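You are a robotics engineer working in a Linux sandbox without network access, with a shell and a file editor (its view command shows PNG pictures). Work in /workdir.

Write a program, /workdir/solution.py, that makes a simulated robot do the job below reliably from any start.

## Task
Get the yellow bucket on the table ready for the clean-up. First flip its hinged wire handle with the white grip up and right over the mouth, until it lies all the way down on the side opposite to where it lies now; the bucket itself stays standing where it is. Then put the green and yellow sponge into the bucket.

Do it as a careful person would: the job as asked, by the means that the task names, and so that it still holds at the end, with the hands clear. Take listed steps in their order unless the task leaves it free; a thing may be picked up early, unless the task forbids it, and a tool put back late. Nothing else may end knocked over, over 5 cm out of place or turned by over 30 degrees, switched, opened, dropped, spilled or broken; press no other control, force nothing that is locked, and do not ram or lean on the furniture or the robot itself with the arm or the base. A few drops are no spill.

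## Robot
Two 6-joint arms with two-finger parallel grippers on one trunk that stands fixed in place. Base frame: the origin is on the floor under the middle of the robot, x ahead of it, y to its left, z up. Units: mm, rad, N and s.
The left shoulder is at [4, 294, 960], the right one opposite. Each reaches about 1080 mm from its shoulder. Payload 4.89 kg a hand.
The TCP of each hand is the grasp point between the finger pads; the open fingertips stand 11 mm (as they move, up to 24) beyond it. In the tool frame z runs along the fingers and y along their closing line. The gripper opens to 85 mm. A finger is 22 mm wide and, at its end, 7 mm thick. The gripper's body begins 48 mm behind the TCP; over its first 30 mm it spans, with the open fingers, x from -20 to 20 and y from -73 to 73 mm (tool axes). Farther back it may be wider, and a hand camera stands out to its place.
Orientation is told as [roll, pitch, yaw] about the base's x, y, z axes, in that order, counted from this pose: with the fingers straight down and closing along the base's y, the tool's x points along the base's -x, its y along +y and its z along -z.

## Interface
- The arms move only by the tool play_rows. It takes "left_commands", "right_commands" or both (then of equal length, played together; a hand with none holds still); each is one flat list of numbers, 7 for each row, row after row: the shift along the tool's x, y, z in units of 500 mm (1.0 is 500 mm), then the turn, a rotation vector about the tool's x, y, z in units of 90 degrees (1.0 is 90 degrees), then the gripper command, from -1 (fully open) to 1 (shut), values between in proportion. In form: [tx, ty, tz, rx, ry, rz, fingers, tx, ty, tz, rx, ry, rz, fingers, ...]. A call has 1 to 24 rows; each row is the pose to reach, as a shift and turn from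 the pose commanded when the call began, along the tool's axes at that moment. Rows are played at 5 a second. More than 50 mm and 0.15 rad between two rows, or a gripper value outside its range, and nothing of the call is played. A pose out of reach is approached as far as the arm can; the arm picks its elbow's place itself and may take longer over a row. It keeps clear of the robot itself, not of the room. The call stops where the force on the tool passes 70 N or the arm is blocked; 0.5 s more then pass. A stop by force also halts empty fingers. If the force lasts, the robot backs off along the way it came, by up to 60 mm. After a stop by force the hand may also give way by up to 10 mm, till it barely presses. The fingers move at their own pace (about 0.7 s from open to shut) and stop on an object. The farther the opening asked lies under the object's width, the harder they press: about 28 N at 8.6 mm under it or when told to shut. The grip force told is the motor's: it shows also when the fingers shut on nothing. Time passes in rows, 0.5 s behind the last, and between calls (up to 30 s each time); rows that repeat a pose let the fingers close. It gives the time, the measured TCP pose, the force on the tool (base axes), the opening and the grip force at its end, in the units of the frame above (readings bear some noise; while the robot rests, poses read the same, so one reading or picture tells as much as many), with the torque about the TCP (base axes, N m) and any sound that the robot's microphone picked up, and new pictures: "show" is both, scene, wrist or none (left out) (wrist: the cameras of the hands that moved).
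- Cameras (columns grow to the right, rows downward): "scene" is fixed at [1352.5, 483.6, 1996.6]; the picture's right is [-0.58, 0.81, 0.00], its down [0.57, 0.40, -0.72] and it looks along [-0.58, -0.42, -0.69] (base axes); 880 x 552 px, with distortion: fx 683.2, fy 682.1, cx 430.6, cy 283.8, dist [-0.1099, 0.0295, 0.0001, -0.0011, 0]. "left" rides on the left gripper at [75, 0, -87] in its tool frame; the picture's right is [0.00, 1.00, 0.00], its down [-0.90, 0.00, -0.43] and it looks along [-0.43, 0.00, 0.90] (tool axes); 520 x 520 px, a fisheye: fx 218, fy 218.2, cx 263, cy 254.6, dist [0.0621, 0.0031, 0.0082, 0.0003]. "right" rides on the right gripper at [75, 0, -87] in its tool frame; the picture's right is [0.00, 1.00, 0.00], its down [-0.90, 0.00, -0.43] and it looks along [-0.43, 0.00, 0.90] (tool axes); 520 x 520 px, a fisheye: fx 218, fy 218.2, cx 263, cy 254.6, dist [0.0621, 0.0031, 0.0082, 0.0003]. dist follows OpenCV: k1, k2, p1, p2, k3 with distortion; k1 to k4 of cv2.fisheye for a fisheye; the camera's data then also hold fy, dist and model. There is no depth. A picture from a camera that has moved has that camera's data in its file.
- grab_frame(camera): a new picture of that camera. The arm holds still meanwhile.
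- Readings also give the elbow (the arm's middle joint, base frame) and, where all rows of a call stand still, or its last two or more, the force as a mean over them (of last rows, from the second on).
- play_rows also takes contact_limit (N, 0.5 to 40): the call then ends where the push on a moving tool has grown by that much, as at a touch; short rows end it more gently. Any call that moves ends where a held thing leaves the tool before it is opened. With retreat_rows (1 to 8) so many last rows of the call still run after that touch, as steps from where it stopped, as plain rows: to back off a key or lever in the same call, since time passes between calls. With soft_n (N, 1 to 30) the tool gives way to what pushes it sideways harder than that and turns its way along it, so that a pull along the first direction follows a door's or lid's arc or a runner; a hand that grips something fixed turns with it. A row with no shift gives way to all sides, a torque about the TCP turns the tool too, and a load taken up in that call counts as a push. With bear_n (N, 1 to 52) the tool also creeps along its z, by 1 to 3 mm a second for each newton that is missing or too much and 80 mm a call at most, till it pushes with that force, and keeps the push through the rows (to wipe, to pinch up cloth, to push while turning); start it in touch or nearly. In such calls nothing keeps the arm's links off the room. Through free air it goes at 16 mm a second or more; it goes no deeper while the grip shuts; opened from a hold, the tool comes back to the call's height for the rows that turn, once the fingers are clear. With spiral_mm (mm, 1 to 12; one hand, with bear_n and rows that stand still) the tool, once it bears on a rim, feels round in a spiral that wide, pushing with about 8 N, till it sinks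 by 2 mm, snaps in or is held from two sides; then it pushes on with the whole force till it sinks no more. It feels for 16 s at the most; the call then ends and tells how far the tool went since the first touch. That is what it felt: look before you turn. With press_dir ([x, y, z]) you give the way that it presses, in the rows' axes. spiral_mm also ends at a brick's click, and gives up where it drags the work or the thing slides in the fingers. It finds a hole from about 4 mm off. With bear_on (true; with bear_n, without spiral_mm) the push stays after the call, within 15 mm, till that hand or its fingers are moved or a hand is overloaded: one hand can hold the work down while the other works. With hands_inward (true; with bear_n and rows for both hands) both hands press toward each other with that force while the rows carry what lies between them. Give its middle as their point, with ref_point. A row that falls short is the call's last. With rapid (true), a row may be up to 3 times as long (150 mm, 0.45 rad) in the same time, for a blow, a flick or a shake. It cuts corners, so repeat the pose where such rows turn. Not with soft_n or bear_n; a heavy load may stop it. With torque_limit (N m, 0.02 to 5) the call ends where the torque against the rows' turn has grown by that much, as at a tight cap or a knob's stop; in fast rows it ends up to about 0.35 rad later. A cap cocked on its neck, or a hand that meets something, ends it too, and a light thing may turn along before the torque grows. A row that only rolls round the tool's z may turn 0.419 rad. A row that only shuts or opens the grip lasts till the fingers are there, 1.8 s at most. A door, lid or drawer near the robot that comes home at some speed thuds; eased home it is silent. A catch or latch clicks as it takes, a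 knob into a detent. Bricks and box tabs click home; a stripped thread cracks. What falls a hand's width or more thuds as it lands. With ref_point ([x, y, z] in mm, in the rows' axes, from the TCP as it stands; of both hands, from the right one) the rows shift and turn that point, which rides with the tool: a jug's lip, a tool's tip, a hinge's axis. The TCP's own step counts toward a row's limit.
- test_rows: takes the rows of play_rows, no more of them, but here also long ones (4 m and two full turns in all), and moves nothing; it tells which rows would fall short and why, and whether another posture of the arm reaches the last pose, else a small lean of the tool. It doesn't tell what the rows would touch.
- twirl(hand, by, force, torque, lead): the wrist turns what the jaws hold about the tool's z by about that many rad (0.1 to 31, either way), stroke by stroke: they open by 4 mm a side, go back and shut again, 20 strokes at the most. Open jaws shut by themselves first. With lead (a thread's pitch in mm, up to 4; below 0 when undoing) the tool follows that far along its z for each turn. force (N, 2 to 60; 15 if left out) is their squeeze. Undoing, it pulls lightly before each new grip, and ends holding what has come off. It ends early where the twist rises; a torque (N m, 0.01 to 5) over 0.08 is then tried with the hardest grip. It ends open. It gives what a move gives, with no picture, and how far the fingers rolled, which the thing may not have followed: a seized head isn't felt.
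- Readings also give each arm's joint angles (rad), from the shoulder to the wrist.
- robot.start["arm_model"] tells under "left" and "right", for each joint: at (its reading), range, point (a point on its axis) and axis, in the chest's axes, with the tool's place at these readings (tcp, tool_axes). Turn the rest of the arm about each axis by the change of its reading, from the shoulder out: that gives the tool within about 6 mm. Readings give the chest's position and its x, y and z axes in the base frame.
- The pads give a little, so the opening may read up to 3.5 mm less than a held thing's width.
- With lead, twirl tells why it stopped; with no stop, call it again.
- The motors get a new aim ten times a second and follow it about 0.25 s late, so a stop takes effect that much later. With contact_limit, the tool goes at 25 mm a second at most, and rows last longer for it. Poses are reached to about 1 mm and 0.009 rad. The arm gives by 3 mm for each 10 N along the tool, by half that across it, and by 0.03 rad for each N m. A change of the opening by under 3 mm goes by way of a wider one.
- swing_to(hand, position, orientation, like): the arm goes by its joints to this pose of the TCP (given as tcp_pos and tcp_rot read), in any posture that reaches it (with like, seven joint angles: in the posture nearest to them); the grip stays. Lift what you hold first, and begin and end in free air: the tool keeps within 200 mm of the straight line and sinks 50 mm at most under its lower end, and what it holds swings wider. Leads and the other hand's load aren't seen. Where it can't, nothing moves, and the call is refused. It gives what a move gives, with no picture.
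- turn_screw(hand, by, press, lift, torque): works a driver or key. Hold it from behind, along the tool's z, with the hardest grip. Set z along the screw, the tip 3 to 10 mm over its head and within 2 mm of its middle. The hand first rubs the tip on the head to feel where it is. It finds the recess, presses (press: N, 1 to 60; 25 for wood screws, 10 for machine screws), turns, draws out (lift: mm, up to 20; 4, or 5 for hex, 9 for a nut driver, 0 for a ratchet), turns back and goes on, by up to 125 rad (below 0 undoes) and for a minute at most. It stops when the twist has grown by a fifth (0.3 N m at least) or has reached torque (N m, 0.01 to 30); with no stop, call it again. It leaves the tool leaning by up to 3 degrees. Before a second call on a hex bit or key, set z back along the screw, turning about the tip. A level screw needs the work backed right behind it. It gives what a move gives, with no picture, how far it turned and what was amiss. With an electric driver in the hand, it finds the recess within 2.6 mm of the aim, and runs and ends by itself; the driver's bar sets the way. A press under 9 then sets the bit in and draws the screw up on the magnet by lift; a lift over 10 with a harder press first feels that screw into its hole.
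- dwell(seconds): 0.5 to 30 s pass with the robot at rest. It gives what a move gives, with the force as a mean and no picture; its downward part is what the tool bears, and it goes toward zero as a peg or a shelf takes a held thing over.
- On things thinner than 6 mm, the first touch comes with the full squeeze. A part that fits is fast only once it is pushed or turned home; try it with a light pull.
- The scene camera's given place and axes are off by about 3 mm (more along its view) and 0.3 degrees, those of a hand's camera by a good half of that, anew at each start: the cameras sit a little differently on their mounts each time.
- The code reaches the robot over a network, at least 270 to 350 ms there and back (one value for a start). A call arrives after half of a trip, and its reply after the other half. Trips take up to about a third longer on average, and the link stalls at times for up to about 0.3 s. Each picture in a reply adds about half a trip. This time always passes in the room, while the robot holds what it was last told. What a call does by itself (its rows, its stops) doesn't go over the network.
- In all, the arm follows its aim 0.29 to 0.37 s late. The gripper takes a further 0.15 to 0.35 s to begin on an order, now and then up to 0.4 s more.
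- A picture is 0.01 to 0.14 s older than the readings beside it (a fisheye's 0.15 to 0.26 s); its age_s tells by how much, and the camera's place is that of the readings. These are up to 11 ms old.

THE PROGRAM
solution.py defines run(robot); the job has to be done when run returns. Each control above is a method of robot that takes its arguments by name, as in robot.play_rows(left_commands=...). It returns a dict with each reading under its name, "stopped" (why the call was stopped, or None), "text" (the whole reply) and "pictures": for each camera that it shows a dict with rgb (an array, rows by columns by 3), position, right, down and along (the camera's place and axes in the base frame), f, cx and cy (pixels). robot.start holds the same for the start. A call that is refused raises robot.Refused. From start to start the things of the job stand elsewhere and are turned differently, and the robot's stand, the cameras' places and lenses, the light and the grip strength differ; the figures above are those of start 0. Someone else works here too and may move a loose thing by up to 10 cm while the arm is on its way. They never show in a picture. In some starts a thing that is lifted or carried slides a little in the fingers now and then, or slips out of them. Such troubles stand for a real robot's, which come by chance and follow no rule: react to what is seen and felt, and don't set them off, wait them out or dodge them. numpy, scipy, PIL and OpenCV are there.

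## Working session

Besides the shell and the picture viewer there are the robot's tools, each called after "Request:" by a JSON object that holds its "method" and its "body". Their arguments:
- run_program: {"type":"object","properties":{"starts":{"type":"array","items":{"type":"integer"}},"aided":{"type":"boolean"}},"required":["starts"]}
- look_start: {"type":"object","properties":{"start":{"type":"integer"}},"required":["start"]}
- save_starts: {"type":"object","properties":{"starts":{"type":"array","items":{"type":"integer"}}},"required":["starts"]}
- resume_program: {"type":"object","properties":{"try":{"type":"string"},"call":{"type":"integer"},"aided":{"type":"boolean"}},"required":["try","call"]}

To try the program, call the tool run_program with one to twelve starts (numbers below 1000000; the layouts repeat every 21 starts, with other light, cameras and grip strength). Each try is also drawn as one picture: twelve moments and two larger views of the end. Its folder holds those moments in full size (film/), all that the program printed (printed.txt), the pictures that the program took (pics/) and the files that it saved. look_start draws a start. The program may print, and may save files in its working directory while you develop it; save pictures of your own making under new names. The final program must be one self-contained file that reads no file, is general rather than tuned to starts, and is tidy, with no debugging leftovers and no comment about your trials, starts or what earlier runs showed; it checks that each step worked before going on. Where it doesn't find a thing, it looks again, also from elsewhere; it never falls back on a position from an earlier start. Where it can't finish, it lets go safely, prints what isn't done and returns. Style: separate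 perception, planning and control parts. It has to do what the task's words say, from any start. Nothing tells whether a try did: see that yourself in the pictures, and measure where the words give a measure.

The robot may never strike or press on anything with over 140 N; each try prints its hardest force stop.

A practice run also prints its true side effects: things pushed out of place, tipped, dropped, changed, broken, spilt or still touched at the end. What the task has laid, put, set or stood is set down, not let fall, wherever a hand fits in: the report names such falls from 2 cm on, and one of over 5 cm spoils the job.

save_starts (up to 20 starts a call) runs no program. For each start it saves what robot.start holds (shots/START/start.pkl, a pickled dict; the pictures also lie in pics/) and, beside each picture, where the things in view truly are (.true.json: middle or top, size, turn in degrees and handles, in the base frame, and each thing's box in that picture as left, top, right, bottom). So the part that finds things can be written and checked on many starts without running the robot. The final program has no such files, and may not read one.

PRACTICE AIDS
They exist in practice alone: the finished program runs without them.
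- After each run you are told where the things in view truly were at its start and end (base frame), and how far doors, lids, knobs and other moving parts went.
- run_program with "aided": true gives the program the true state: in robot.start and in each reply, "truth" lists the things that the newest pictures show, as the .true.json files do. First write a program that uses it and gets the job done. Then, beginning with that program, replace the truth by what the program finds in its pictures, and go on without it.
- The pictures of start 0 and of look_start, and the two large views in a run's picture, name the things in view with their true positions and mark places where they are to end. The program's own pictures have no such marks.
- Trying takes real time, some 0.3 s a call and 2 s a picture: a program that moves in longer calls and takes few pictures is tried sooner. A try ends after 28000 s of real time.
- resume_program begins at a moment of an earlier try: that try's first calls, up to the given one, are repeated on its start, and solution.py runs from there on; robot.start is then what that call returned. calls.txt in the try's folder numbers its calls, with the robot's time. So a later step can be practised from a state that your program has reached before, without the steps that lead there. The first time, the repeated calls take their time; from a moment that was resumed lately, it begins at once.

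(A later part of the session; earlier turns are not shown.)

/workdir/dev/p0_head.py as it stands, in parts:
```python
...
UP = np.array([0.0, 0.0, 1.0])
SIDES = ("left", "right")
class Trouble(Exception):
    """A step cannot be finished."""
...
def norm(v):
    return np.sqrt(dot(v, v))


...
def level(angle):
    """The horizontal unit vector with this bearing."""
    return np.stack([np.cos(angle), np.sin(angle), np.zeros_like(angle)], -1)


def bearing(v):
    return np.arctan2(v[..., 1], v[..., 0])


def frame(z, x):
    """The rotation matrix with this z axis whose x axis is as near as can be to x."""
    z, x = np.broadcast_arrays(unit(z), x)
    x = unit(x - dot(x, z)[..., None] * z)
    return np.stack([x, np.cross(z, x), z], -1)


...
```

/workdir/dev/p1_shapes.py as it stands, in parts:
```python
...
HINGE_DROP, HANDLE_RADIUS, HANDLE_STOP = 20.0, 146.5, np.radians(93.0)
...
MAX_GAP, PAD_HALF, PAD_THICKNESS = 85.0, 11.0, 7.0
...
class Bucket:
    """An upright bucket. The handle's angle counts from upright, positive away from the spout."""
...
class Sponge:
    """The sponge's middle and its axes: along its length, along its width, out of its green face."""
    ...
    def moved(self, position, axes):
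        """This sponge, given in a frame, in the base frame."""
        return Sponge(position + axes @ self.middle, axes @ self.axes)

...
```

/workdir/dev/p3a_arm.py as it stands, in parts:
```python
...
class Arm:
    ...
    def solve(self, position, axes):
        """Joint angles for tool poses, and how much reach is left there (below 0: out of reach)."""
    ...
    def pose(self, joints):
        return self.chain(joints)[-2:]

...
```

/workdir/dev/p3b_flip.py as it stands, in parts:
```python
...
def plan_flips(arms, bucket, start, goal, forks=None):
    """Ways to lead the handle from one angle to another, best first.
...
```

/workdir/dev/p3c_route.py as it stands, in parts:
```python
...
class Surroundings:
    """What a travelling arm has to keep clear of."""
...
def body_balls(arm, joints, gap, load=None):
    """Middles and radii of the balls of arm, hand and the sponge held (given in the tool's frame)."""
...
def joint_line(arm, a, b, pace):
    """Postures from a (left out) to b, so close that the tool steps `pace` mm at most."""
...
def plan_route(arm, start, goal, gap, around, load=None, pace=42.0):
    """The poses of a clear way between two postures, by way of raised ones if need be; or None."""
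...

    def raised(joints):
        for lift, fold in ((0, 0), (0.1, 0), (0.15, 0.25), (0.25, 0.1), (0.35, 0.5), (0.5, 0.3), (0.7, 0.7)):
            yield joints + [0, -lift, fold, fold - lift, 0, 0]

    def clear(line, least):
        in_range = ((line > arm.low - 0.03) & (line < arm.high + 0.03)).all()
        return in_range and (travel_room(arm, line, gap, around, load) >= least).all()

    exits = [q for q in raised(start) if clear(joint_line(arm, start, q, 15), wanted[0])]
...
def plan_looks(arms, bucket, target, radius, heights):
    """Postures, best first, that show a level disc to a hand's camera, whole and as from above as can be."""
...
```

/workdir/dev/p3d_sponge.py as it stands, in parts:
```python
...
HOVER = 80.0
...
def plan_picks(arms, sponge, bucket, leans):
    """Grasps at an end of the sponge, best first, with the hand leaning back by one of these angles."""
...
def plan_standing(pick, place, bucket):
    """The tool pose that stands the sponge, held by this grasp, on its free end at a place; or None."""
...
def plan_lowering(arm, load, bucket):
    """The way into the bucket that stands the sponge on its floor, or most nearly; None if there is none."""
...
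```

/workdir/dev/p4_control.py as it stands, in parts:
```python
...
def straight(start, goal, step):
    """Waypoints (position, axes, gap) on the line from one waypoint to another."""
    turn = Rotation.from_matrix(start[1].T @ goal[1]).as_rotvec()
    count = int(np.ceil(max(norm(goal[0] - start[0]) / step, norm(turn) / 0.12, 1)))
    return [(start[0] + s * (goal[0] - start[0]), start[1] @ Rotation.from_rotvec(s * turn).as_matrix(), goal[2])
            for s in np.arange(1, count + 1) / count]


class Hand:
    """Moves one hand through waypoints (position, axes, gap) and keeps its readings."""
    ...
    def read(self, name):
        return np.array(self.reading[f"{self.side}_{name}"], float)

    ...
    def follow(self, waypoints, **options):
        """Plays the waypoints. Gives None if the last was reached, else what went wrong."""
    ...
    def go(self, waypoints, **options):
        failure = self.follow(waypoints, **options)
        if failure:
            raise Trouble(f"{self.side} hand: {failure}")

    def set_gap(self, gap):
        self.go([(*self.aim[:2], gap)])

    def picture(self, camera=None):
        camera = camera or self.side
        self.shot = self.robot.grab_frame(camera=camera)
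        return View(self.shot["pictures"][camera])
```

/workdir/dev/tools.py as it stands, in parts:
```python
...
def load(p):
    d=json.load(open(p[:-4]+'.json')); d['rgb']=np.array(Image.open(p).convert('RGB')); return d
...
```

```bash
cd /workdir; python3 - <<'E'
import re
p='dev/p3c_route.py'; s=open(p).read()
old=s[s.index("    def raised(joints):"):s.index("    def clear(line, least):")]
new='''    def raised(joints):
        position, axes = arm.pose(joints)
        up, back = np.array([(60, 0), (140, 0), (120, 100), (250, 50), (250, 200), (400, 100), (400, 300)], float).T
        shifts = np.outer(up, UP) - np.outer(back, level(bearing(position - arm.base)))
        postures, reach = arm.solve(position + shifts, np.broadcast_to(axes, (len(up), 3, 3)))
        return [joints, *postures[reach > 10]]

'''
s=s.replace(old,new)
open(p,'w').write(s)
E
cat > dev/exp7.py <<'E'

def truth(r):
    return {x['name']: x for x in r['truth']}
class View:
    def __init__(self, p): pass
def true_bucket(d):
    return Bucket(np.array(d['bucket handle']['pivot'])+[0,0,20.],np.radians(d['bucket']['yaw']+90))
def true_sponge(d):
    c=np.array(d['sponge']['corners']); e1,e2=(c[1]-c[0])*[1,1,0],(c[2]-c[1])*[1,1,0]
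    return Sponge(np.array(d['sponge']['centre']),frame(UP,e1 if norm(e1)>norm(e2) else e2))

def run(robot):
    np.set_printoptions(precision=1,suppress=True,linewidth=170)
    T=truth(robot.start); b=true_bucket(T); sp=true_sponge(T)
    H = {s: Hand(robot, s) for s in SIDES}; arms=[h.arm for h in H.values()]
    st={'handle':HANDLE_STOP,'parked':set()}
    def other(h): return H['left' if h.side == 'right' else 'right']
    def route(h,q,gap,load=None):
        o=other(h); ar = Surroundings(b, st['handle'], body_balls(o.arm, o.joints, MAX_GAP))
        w = plan_route(h.arm, h.joints, q, gap, ar, load)
        if w is None: raise Trouble('no route')
        h.go(w+w[-1:]); st['parked'].discard(h.side)
    def travel(h, q, gap=MAX_GAP, load=None):
        o=other(h)
        if o.side not in st['parked']:
            route(o,np.r_[-0.7,o.home[1:]],MAX_GAP); st['parked'].add(o.side)
        route(h,q,gap,load)
    def pic(h,tag,cam=None):
        h.picture(cam); t=truth(h.shot); T.update(t)
        print(tag,'t',h.reading['clock'],'gap',h.gap,h.read('finger_force'),'F',h.read('force'),'|',t.get('bucket',{}).get('centre'),t.get('bucket',{}).get('yaw'),t.get('bucket handle',{}).get('now'),'|',t.get('sponge',{}).get('centre'),t.get('sponge',{}).get('top_z'))
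    def look():
        A,q=plan_looks(arms,b,b.top,185,np.arange(200,421,20.0))[0]; h=H[A.side]; travel(h,q); pic(h,'look')
    look(); b=true_bucket(T)
    f=plan_flips(arms,b,HANDLE_STOP,-HANDLE_STOP)[0]; h=H[f.arm.side]
    travel(h,h.arm.solve(*f.enter[0][:2])[0],f.enter[0][2]); pic(h,'standoff')
    if norm(true_bucket(T).top-b.top)>5: print('BUCKET MOVED'); return
    h.go(f.enter); pic(h,'entered')
    n=len(f.arc)//2
    h.go(f.arc[:n]); pic(h,'crown'); h.go(f.arc[n:]); pic(h,'end'); h.go(f.leave); pic(h,'left')
    st['handle']=-HANDLE_STOP
    look(); pic(h,'scene','scene'); sp=true_sponge(T)
    for _ in range(3):
        for p in plan_picks(arms,sp,b,np.radians([45,35,25])):
            w=plan_standing(p,sp.middle,b)
            if w: break
        h=H[p.arm.side]
        travel(h,h.arm.solve(p.position+HOVER*UP,p.axes)[0]); pic(h,'hover')
        s2=true_sponge(T)
        if norm(s2.middle-sp.middle)<4: break
        print('SPONGE MOVED'); sp=s2
    h.go(straight(h.aim,(p.position,p.axes,MAX_GAP),25)); pic(h,'down')
    if norm(true_sponge(T).middle-sp.middle)>5: print('SPONGE MOVED LATE'); return
    h.set_gap(p.gap); pic(h,'closed')
    h.go([(p.position+HOVER*UP,p.axes,p.gap)]); pic(h,'lifted')
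    q0=h.joints; q1=h.arm.solve(w[0]+50*UP,w[1])[0]
    h.go([(*h.arm.pose(q),p.gap) for q in joint_line(h.arm,q0,q1,40)]); pic(h,'rolled')
    h.go([(w[0]+12*UP,w[1],p.gap)]); print(h.follow([(w[0]-1*UP,w[1],p.gap)],contact_limit=3),h.pose[0]-w[0]); pic(h,'stood')
    h.set_gap(MAX_GAP); pic(h,'open')
    h.go([(h.aim[0]-45*w[1][:,2],w[1],MAX_GAP)]); pic(h,'back')
    s2=p.load.moved(*w); s2=Sponge(np.array(T['sponge']['centre'],float),s2.axes); print(T['sponge'])
    if T['sponge']['top_z']<860: print('TOPPLED'); return
    opts=[]
    for A in arms:
        pp=[x for x in plan_picks(arms,s2,b,[0]) if x.arm is A]
        l=plan_lowering(A,pp[0].load,b) if pp else None
        if l: opts.append((pp[0].cost+l.cost,pp[0],l))
    _,p,l=min(opts,key=lambda o:o[0]); h=H[p.arm.side]
    travel(h,h.arm.solve(p.position+HOVER*UP,p.axes)[0]); pic(h,'hover2')
    h.go(straight(h.aim,(p.position,p.axes,MAX_GAP),25)); pic(h,'down2')
    h.set_gap(p.gap); pic(h,'closed2')
    h.go([(p.position+HOVER*UP,p.axes,p.gap)]); pic(h,'lifted2')
    travel(h,h.arm.solve(*l.poses[0])[0],p.gap,p.load); pic(h,'over')
    W=[(a,r,p.gap) for a,r in l.poses]
    h.go(W[:-3]); print(l.height,h.follow(W[-3:],contact_limit=3),h.pose[0]-W[-1][0]); pic(h,'floor')
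    h.set_gap(48); pic(h,'released')
    h.go([(a,r,48) for a,r,_ in W[::-1]]); pic(h,'out'); look()
E
cat dev/p0_head.py dev/p1_shapes.py dev/p3a_arm.py dev/p3b_flip.py dev/p3c_route.py dev/p3d_sponge.py dev/p4_control.py dev/exp7.py > solution.py
```

```text
(no output)
```

Request:
{"method": "run_program", "body": {"starts": [0,15], "aided": true}}

```text
start 0: the program ran to its end; ended at 120 s after 55 calls; force stops 0; side effects: none; picture: runs/014_start0/film.png
truly, at the start (base frame, mm): bucket handle middle [930.0, -232.0, 1018.0], turned to 93.0 degrees (shut 93.0, open -93.0); sponge middle [500.0, 244.0, 796.0]; bucket middle [838.0, -136.0, 912.0], turned 44.0 degrees
truly, at the end (base frame, mm): bucket handle middle [744.0, -39.0, 1018.0], turned to -93.0 degrees (shut 93.0, open -93.0); sponge middle [803.0, -158.0, 831.0]; bucket middle [838.0, -133.0, 912.0], turned 45.0 degrees
truly, parts that move: bucket handle turns from 93 (shut) to -93 (open) degrees: 93 at the start, -93 to 93 on the way, -93 at the end
.0] 812.0
look t 40.3 gap 85.2 0.1 F [-0.1  0.4 -0.4] | [838.0, -133.0, 912.0] 45.0 -93.0 | [500.0, 244.0, 796.0] 812.0
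scene t 40.3 gap 85.2 0.1 F [-0.1  0.4 -0.4] | [838.0, -133.0, 912.0] 45.0 -93.0 | [500.0, 244.0, 796.0] 812.0
hover t 49.1 gap 85.2 0.1 F [-0.2  0.4 -0.2] | [838.0, -133.0, 912.0] 45.0 -93.0 | [500.0, 244.0, 796.0] 812.0
down t 51.5 gap 85.2 0.1 F [0.3 1.3 0.1] | [838.0, -133.0, 912.0] 45.0 -93.0 | [500.0, 244.0, 796.0] 812.0
closed t 54.1 gap 39.0 7.5 F [-1.8  0.   4.6] | [838.0, -133.0, 912.0] 45.0 -93.0 | [504.0, 241.0, 796.0] 813.0
lifted t 56.0 gap 38.6 6.5 F [ 1.  -0.4  0. ] | [838.0, -133.0, 912.0] 45.0 -93.0 | [508.0, 240.0, 870.0] 889.0
rolled t 62.1 gap 38.6 6.6 F [-0.2  0.3  0.2] | [838.0, -133.0, 912.0] 45.0 -93.0 | [505.0, 246.0, 871.0] 919.0
stopped in row 1 (right hand): the force on the tool changed by as much as was asked; the commanded pose now lies on the row's line, as far along as the tool got [-0.9  1.4  2.5]
stood t 65.7 gap 38.6 5.8 F [-0.3  0.2  2.1] | [838.0, -133.0, 912.0] 45.0 -93.0 | [504.0, 248.0, 826.0] 873.0
open t 68.2 gap 85.0 0.1 F [ 0.1 -0.9 -0.5] | [838.0, -133.0, 912.0] 45.0 -93.0 | [504.0, 247.0, 827.0] 875.0
back t 70.0 gap 85.0 0.1 F [-0.2  0.  -0.2] | [838.0, -133.0, 912.0] 45.0 -93.0 | [504.0, 247.0, 827.0] 875.0
{'name': 'sponge', 'centre': [504.0, 247.0, 827.0], 'corners': [[502.0, 282.0, 795.0], [474.0, 266.0, 860.0], [505.0, 211.0, 861.0], [533.0, 227.0, 793.0]], 'top_z': 875.0}
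hover2 t 78.6 gap 85.0 0.1 F [-0.2  0.8  0.5] | [838.0, -133.0, 912.0] 45.0 -93.0 | [504.0, 247.0, 827.0] 875.0
down2 t 81.0 gap 85.0 0.1 F [0.3 0.5 0.1] | [838.0, -133.0, 912.0] 45.0 -93.0 | [504.0, 247.0, 827.0] 875.0
closed2 t 84.7 gap 20.6 6.6 F [ 0.  -1.1  0.7] | [838.0, -133.0, 912.0] 45.0 -93.0 | [504.0, 247.0, 827.0] 875.0
lifted2 t 86.6 gap 20.6 6.6 F [0.6 0.8 0. ] | [838.0, -133.0, 912.0] 45.0 -93.0 | [504.0, 250.0, 905.0] 953.0
over t 98.9 gap 20.6 6.4 F [ 0.3 -0.1  0.3] | [838.0, -133.0, 912.0] 45.0 -93.0 | [834.0, -142.0, 1141.0] 1193.0
0 None [-0.6 -1.8 -1.5]
floor t 104.7 gap 20.6 6.4 F [-0.4  0.  -0.2] | [838.0, -133.0, 912.0] 45.0 -93.0 | [807.0, -156.0, 833.0] 883.0
released t 106.9 gap 47.6 0.0 F [-0.6  0.3 -0.8] | [838.0, -133.0, 912.0] 45.0 -93.0 | [803.0, -158.0, 831.0] 879.0
out t 111.5 gap 47.6 0.1 F [ 0.1  0.1 -0.1] | [838.0, -133.0, 912.0] 45.0 -93.0 | [803.0, -158.0, 831.0] 879.0
look t 119.4 gap 85.4 0.1 F [-0.6 -0.4 -0.2] | [838.0, -133.0, 912.0] 45.0 -93.0 | [803.0, -158.0, 831.0] 879.0

start 15: the program ran to its end; ended at 124 s after 58 calls; force stops 0; side effects: none; picture: runs/014_start15/film.png
truly, at the start (base frame, mm): bucket handle middle [1099.0, -349.0, 1018.0], turned to 93.0 degrees (shut 93.0, open -93.0); sponge middle [448.0, 104.0, 796.0]; bucket middle [1025.0, -240.0, 912.0], turned 34.0 degrees
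truly, at the end (base frame, mm): bucket handle middle [948.0, -130.0, 1018.0], turned to -93.0 degrees (shut 93.0, open -93.0); sponge middle [1022.0, -255.0, 831.0]; bucket middle [1026.0, -238.0, 912.0], turned 36.0 degrees
truly, parts that move: bucket handle turns from 93 (shut) to -93 (open) degrees: 93 at the start, -93 to 93 on the way, -93 at the end
gap 84.8 0.1 F [-0.4 -0.2 -0.1] | [1026.0, -238.0, 912.0] 36.0 -93.0 | [448.0, 104.0, 796.0] 812.0
scene t 41.2 gap 84.8 0.1 F [-0.4 -0.2 -0.1] | [1026.0, -238.0, 912.0] 36.0 -93.0 | [448.0, 104.0, 796.0] 812.0
hover t 56.0 gap 85.5 0.1 F [ 0.   0.1 -0.2] | [1026.0, -238.0, 912.0] 36.0 -93.0 | [448.0, 104.0, 796.0] 812.0
down t 58.2 gap 85.5 0.1 F [-0.3  0.7  0.2] | [1026.0, -238.0, 912.0] 36.0 -93.0 | [448.0, 104.0, 796.0] 812.0
closed t 60.4 gap 38.0 7.3 F [-0.6 -0.9  3.9] | [1026.0, -238.0, 912.0] 36.0 -93.0 | [451.0, 106.0, 796.0] 812.0
lifted t 62.2 gap 37.7 5.7 F [-0.6  0.1  0.2] | [1026.0, -238.0, 912.0] 36.0 -93.0 | [453.0, 104.0, 869.0] 888.0
rolled t 69.8 gap 37.7 5.9 F [-0.4  0.4  0.4] | [1026.0, -238.0, 912.0] 36.0 -93.0 | [457.0, 104.0, 870.0] 918.0
stopped in row 1 (left hand): the force on the tool changed by as much as was asked; the commanded pose now lies on the row's line, as far along as the tool got [ 1.5 -1.7  2.7]
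stood t 73.1 gap 37.7 5.6 F [-0.4  0.9  2.3] | [1026.0, -238.0, 912.0] 36.0 -93.0 | [459.0, 102.0, 825.0] 873.0
open t 75.5 gap 84.7 0.1 F [ 0.3 -1.   0.4] | [1026.0, -238.0, 912.0] 36.0 -93.0 | [458.0, 102.0, 827.0] 875.0
back t 77.1 gap 84.7 0.0 F [ 0.8 -0.1 -0.3] | [1026.0, -238.0, 912.0] 36.0 -93.0 | [458.0, 102.0, 827.0] 875.0
{'name': 'sponge', 'centre': [458.0, 102.0, 827.0], 'corners': [[474.0, 133.0, 795.0], [442.0, 133.0, 860.0], [442.0, 70.0, 861.0], [474.0, 70.0, 793.0]], 'top_z': 875.0}
hover2 t 90.9 gap 84.8 0.0 F [-0.6  0.   0.3] | [1026.0, -238.0, 912.0] 36.0 -93.0 | [458.0, 102.0, 827.0] 875.0
down2 t 93.1 gap 84.8 0.0 F [-0.5  0.6 -0.7] | [1026.0, -238.0, 912.0] 36.0 -93.0 | [458.0, 102.0, 827.0] 875.0
closed2 t 95.5 gap 19.4 6.9 F [-0.2  0.2  1.1] | [1026.0, -238.0, 912.0] 36.0 -93.0 | [460.0, 102.0, 827.0] 874.0
lifted2 t 97.2 gap 19.4 7.1 F [0.  0.4 0. ] | [1026.0, -238.0, 912.0] 36.0 -93.0 | [459.0, 103.0, 907.0] 955.0
over t 103.4 gap 19.4 6.6 F [ 0.  -1.1 -0.9] | [1026.0, -238.0, 912.0] 36.0 -93.0 | [1012.0, -255.0, 1147.0] 1203.0
5 None [ 2.7 -0.1  1.2]
floor t 109.5 gap 19.4 7.2 F [0.1 0.3 0. ] | [1026.0, -238.0, 912.0] 36.0 -93.0 | [1014.0, -253.0, 841.0] 893.0
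released t 111.5 gap 47.7 0.0 F [ 0.1 -0.1 -0.4] | [1026.0, -238.0, 912.0] 36.0 -93.0 | [1022.0, -255.0, 831.0] 879.0
out t 115.7 gap 47.7 0.1 F [-0.1 -0.5 -0.5] | [1026.0, -238.0, 912.0] 36.0 -93.0 | [1022.0, -255.0, 831.0] 879.0
look t 123.4 gap 85.1 0.1 F [0.8 0.2 0.4] | [1026.0, -238.0, 912.0] 36.0 -93.0 | [1022.0, -255.0, 831.0] 879.0
```

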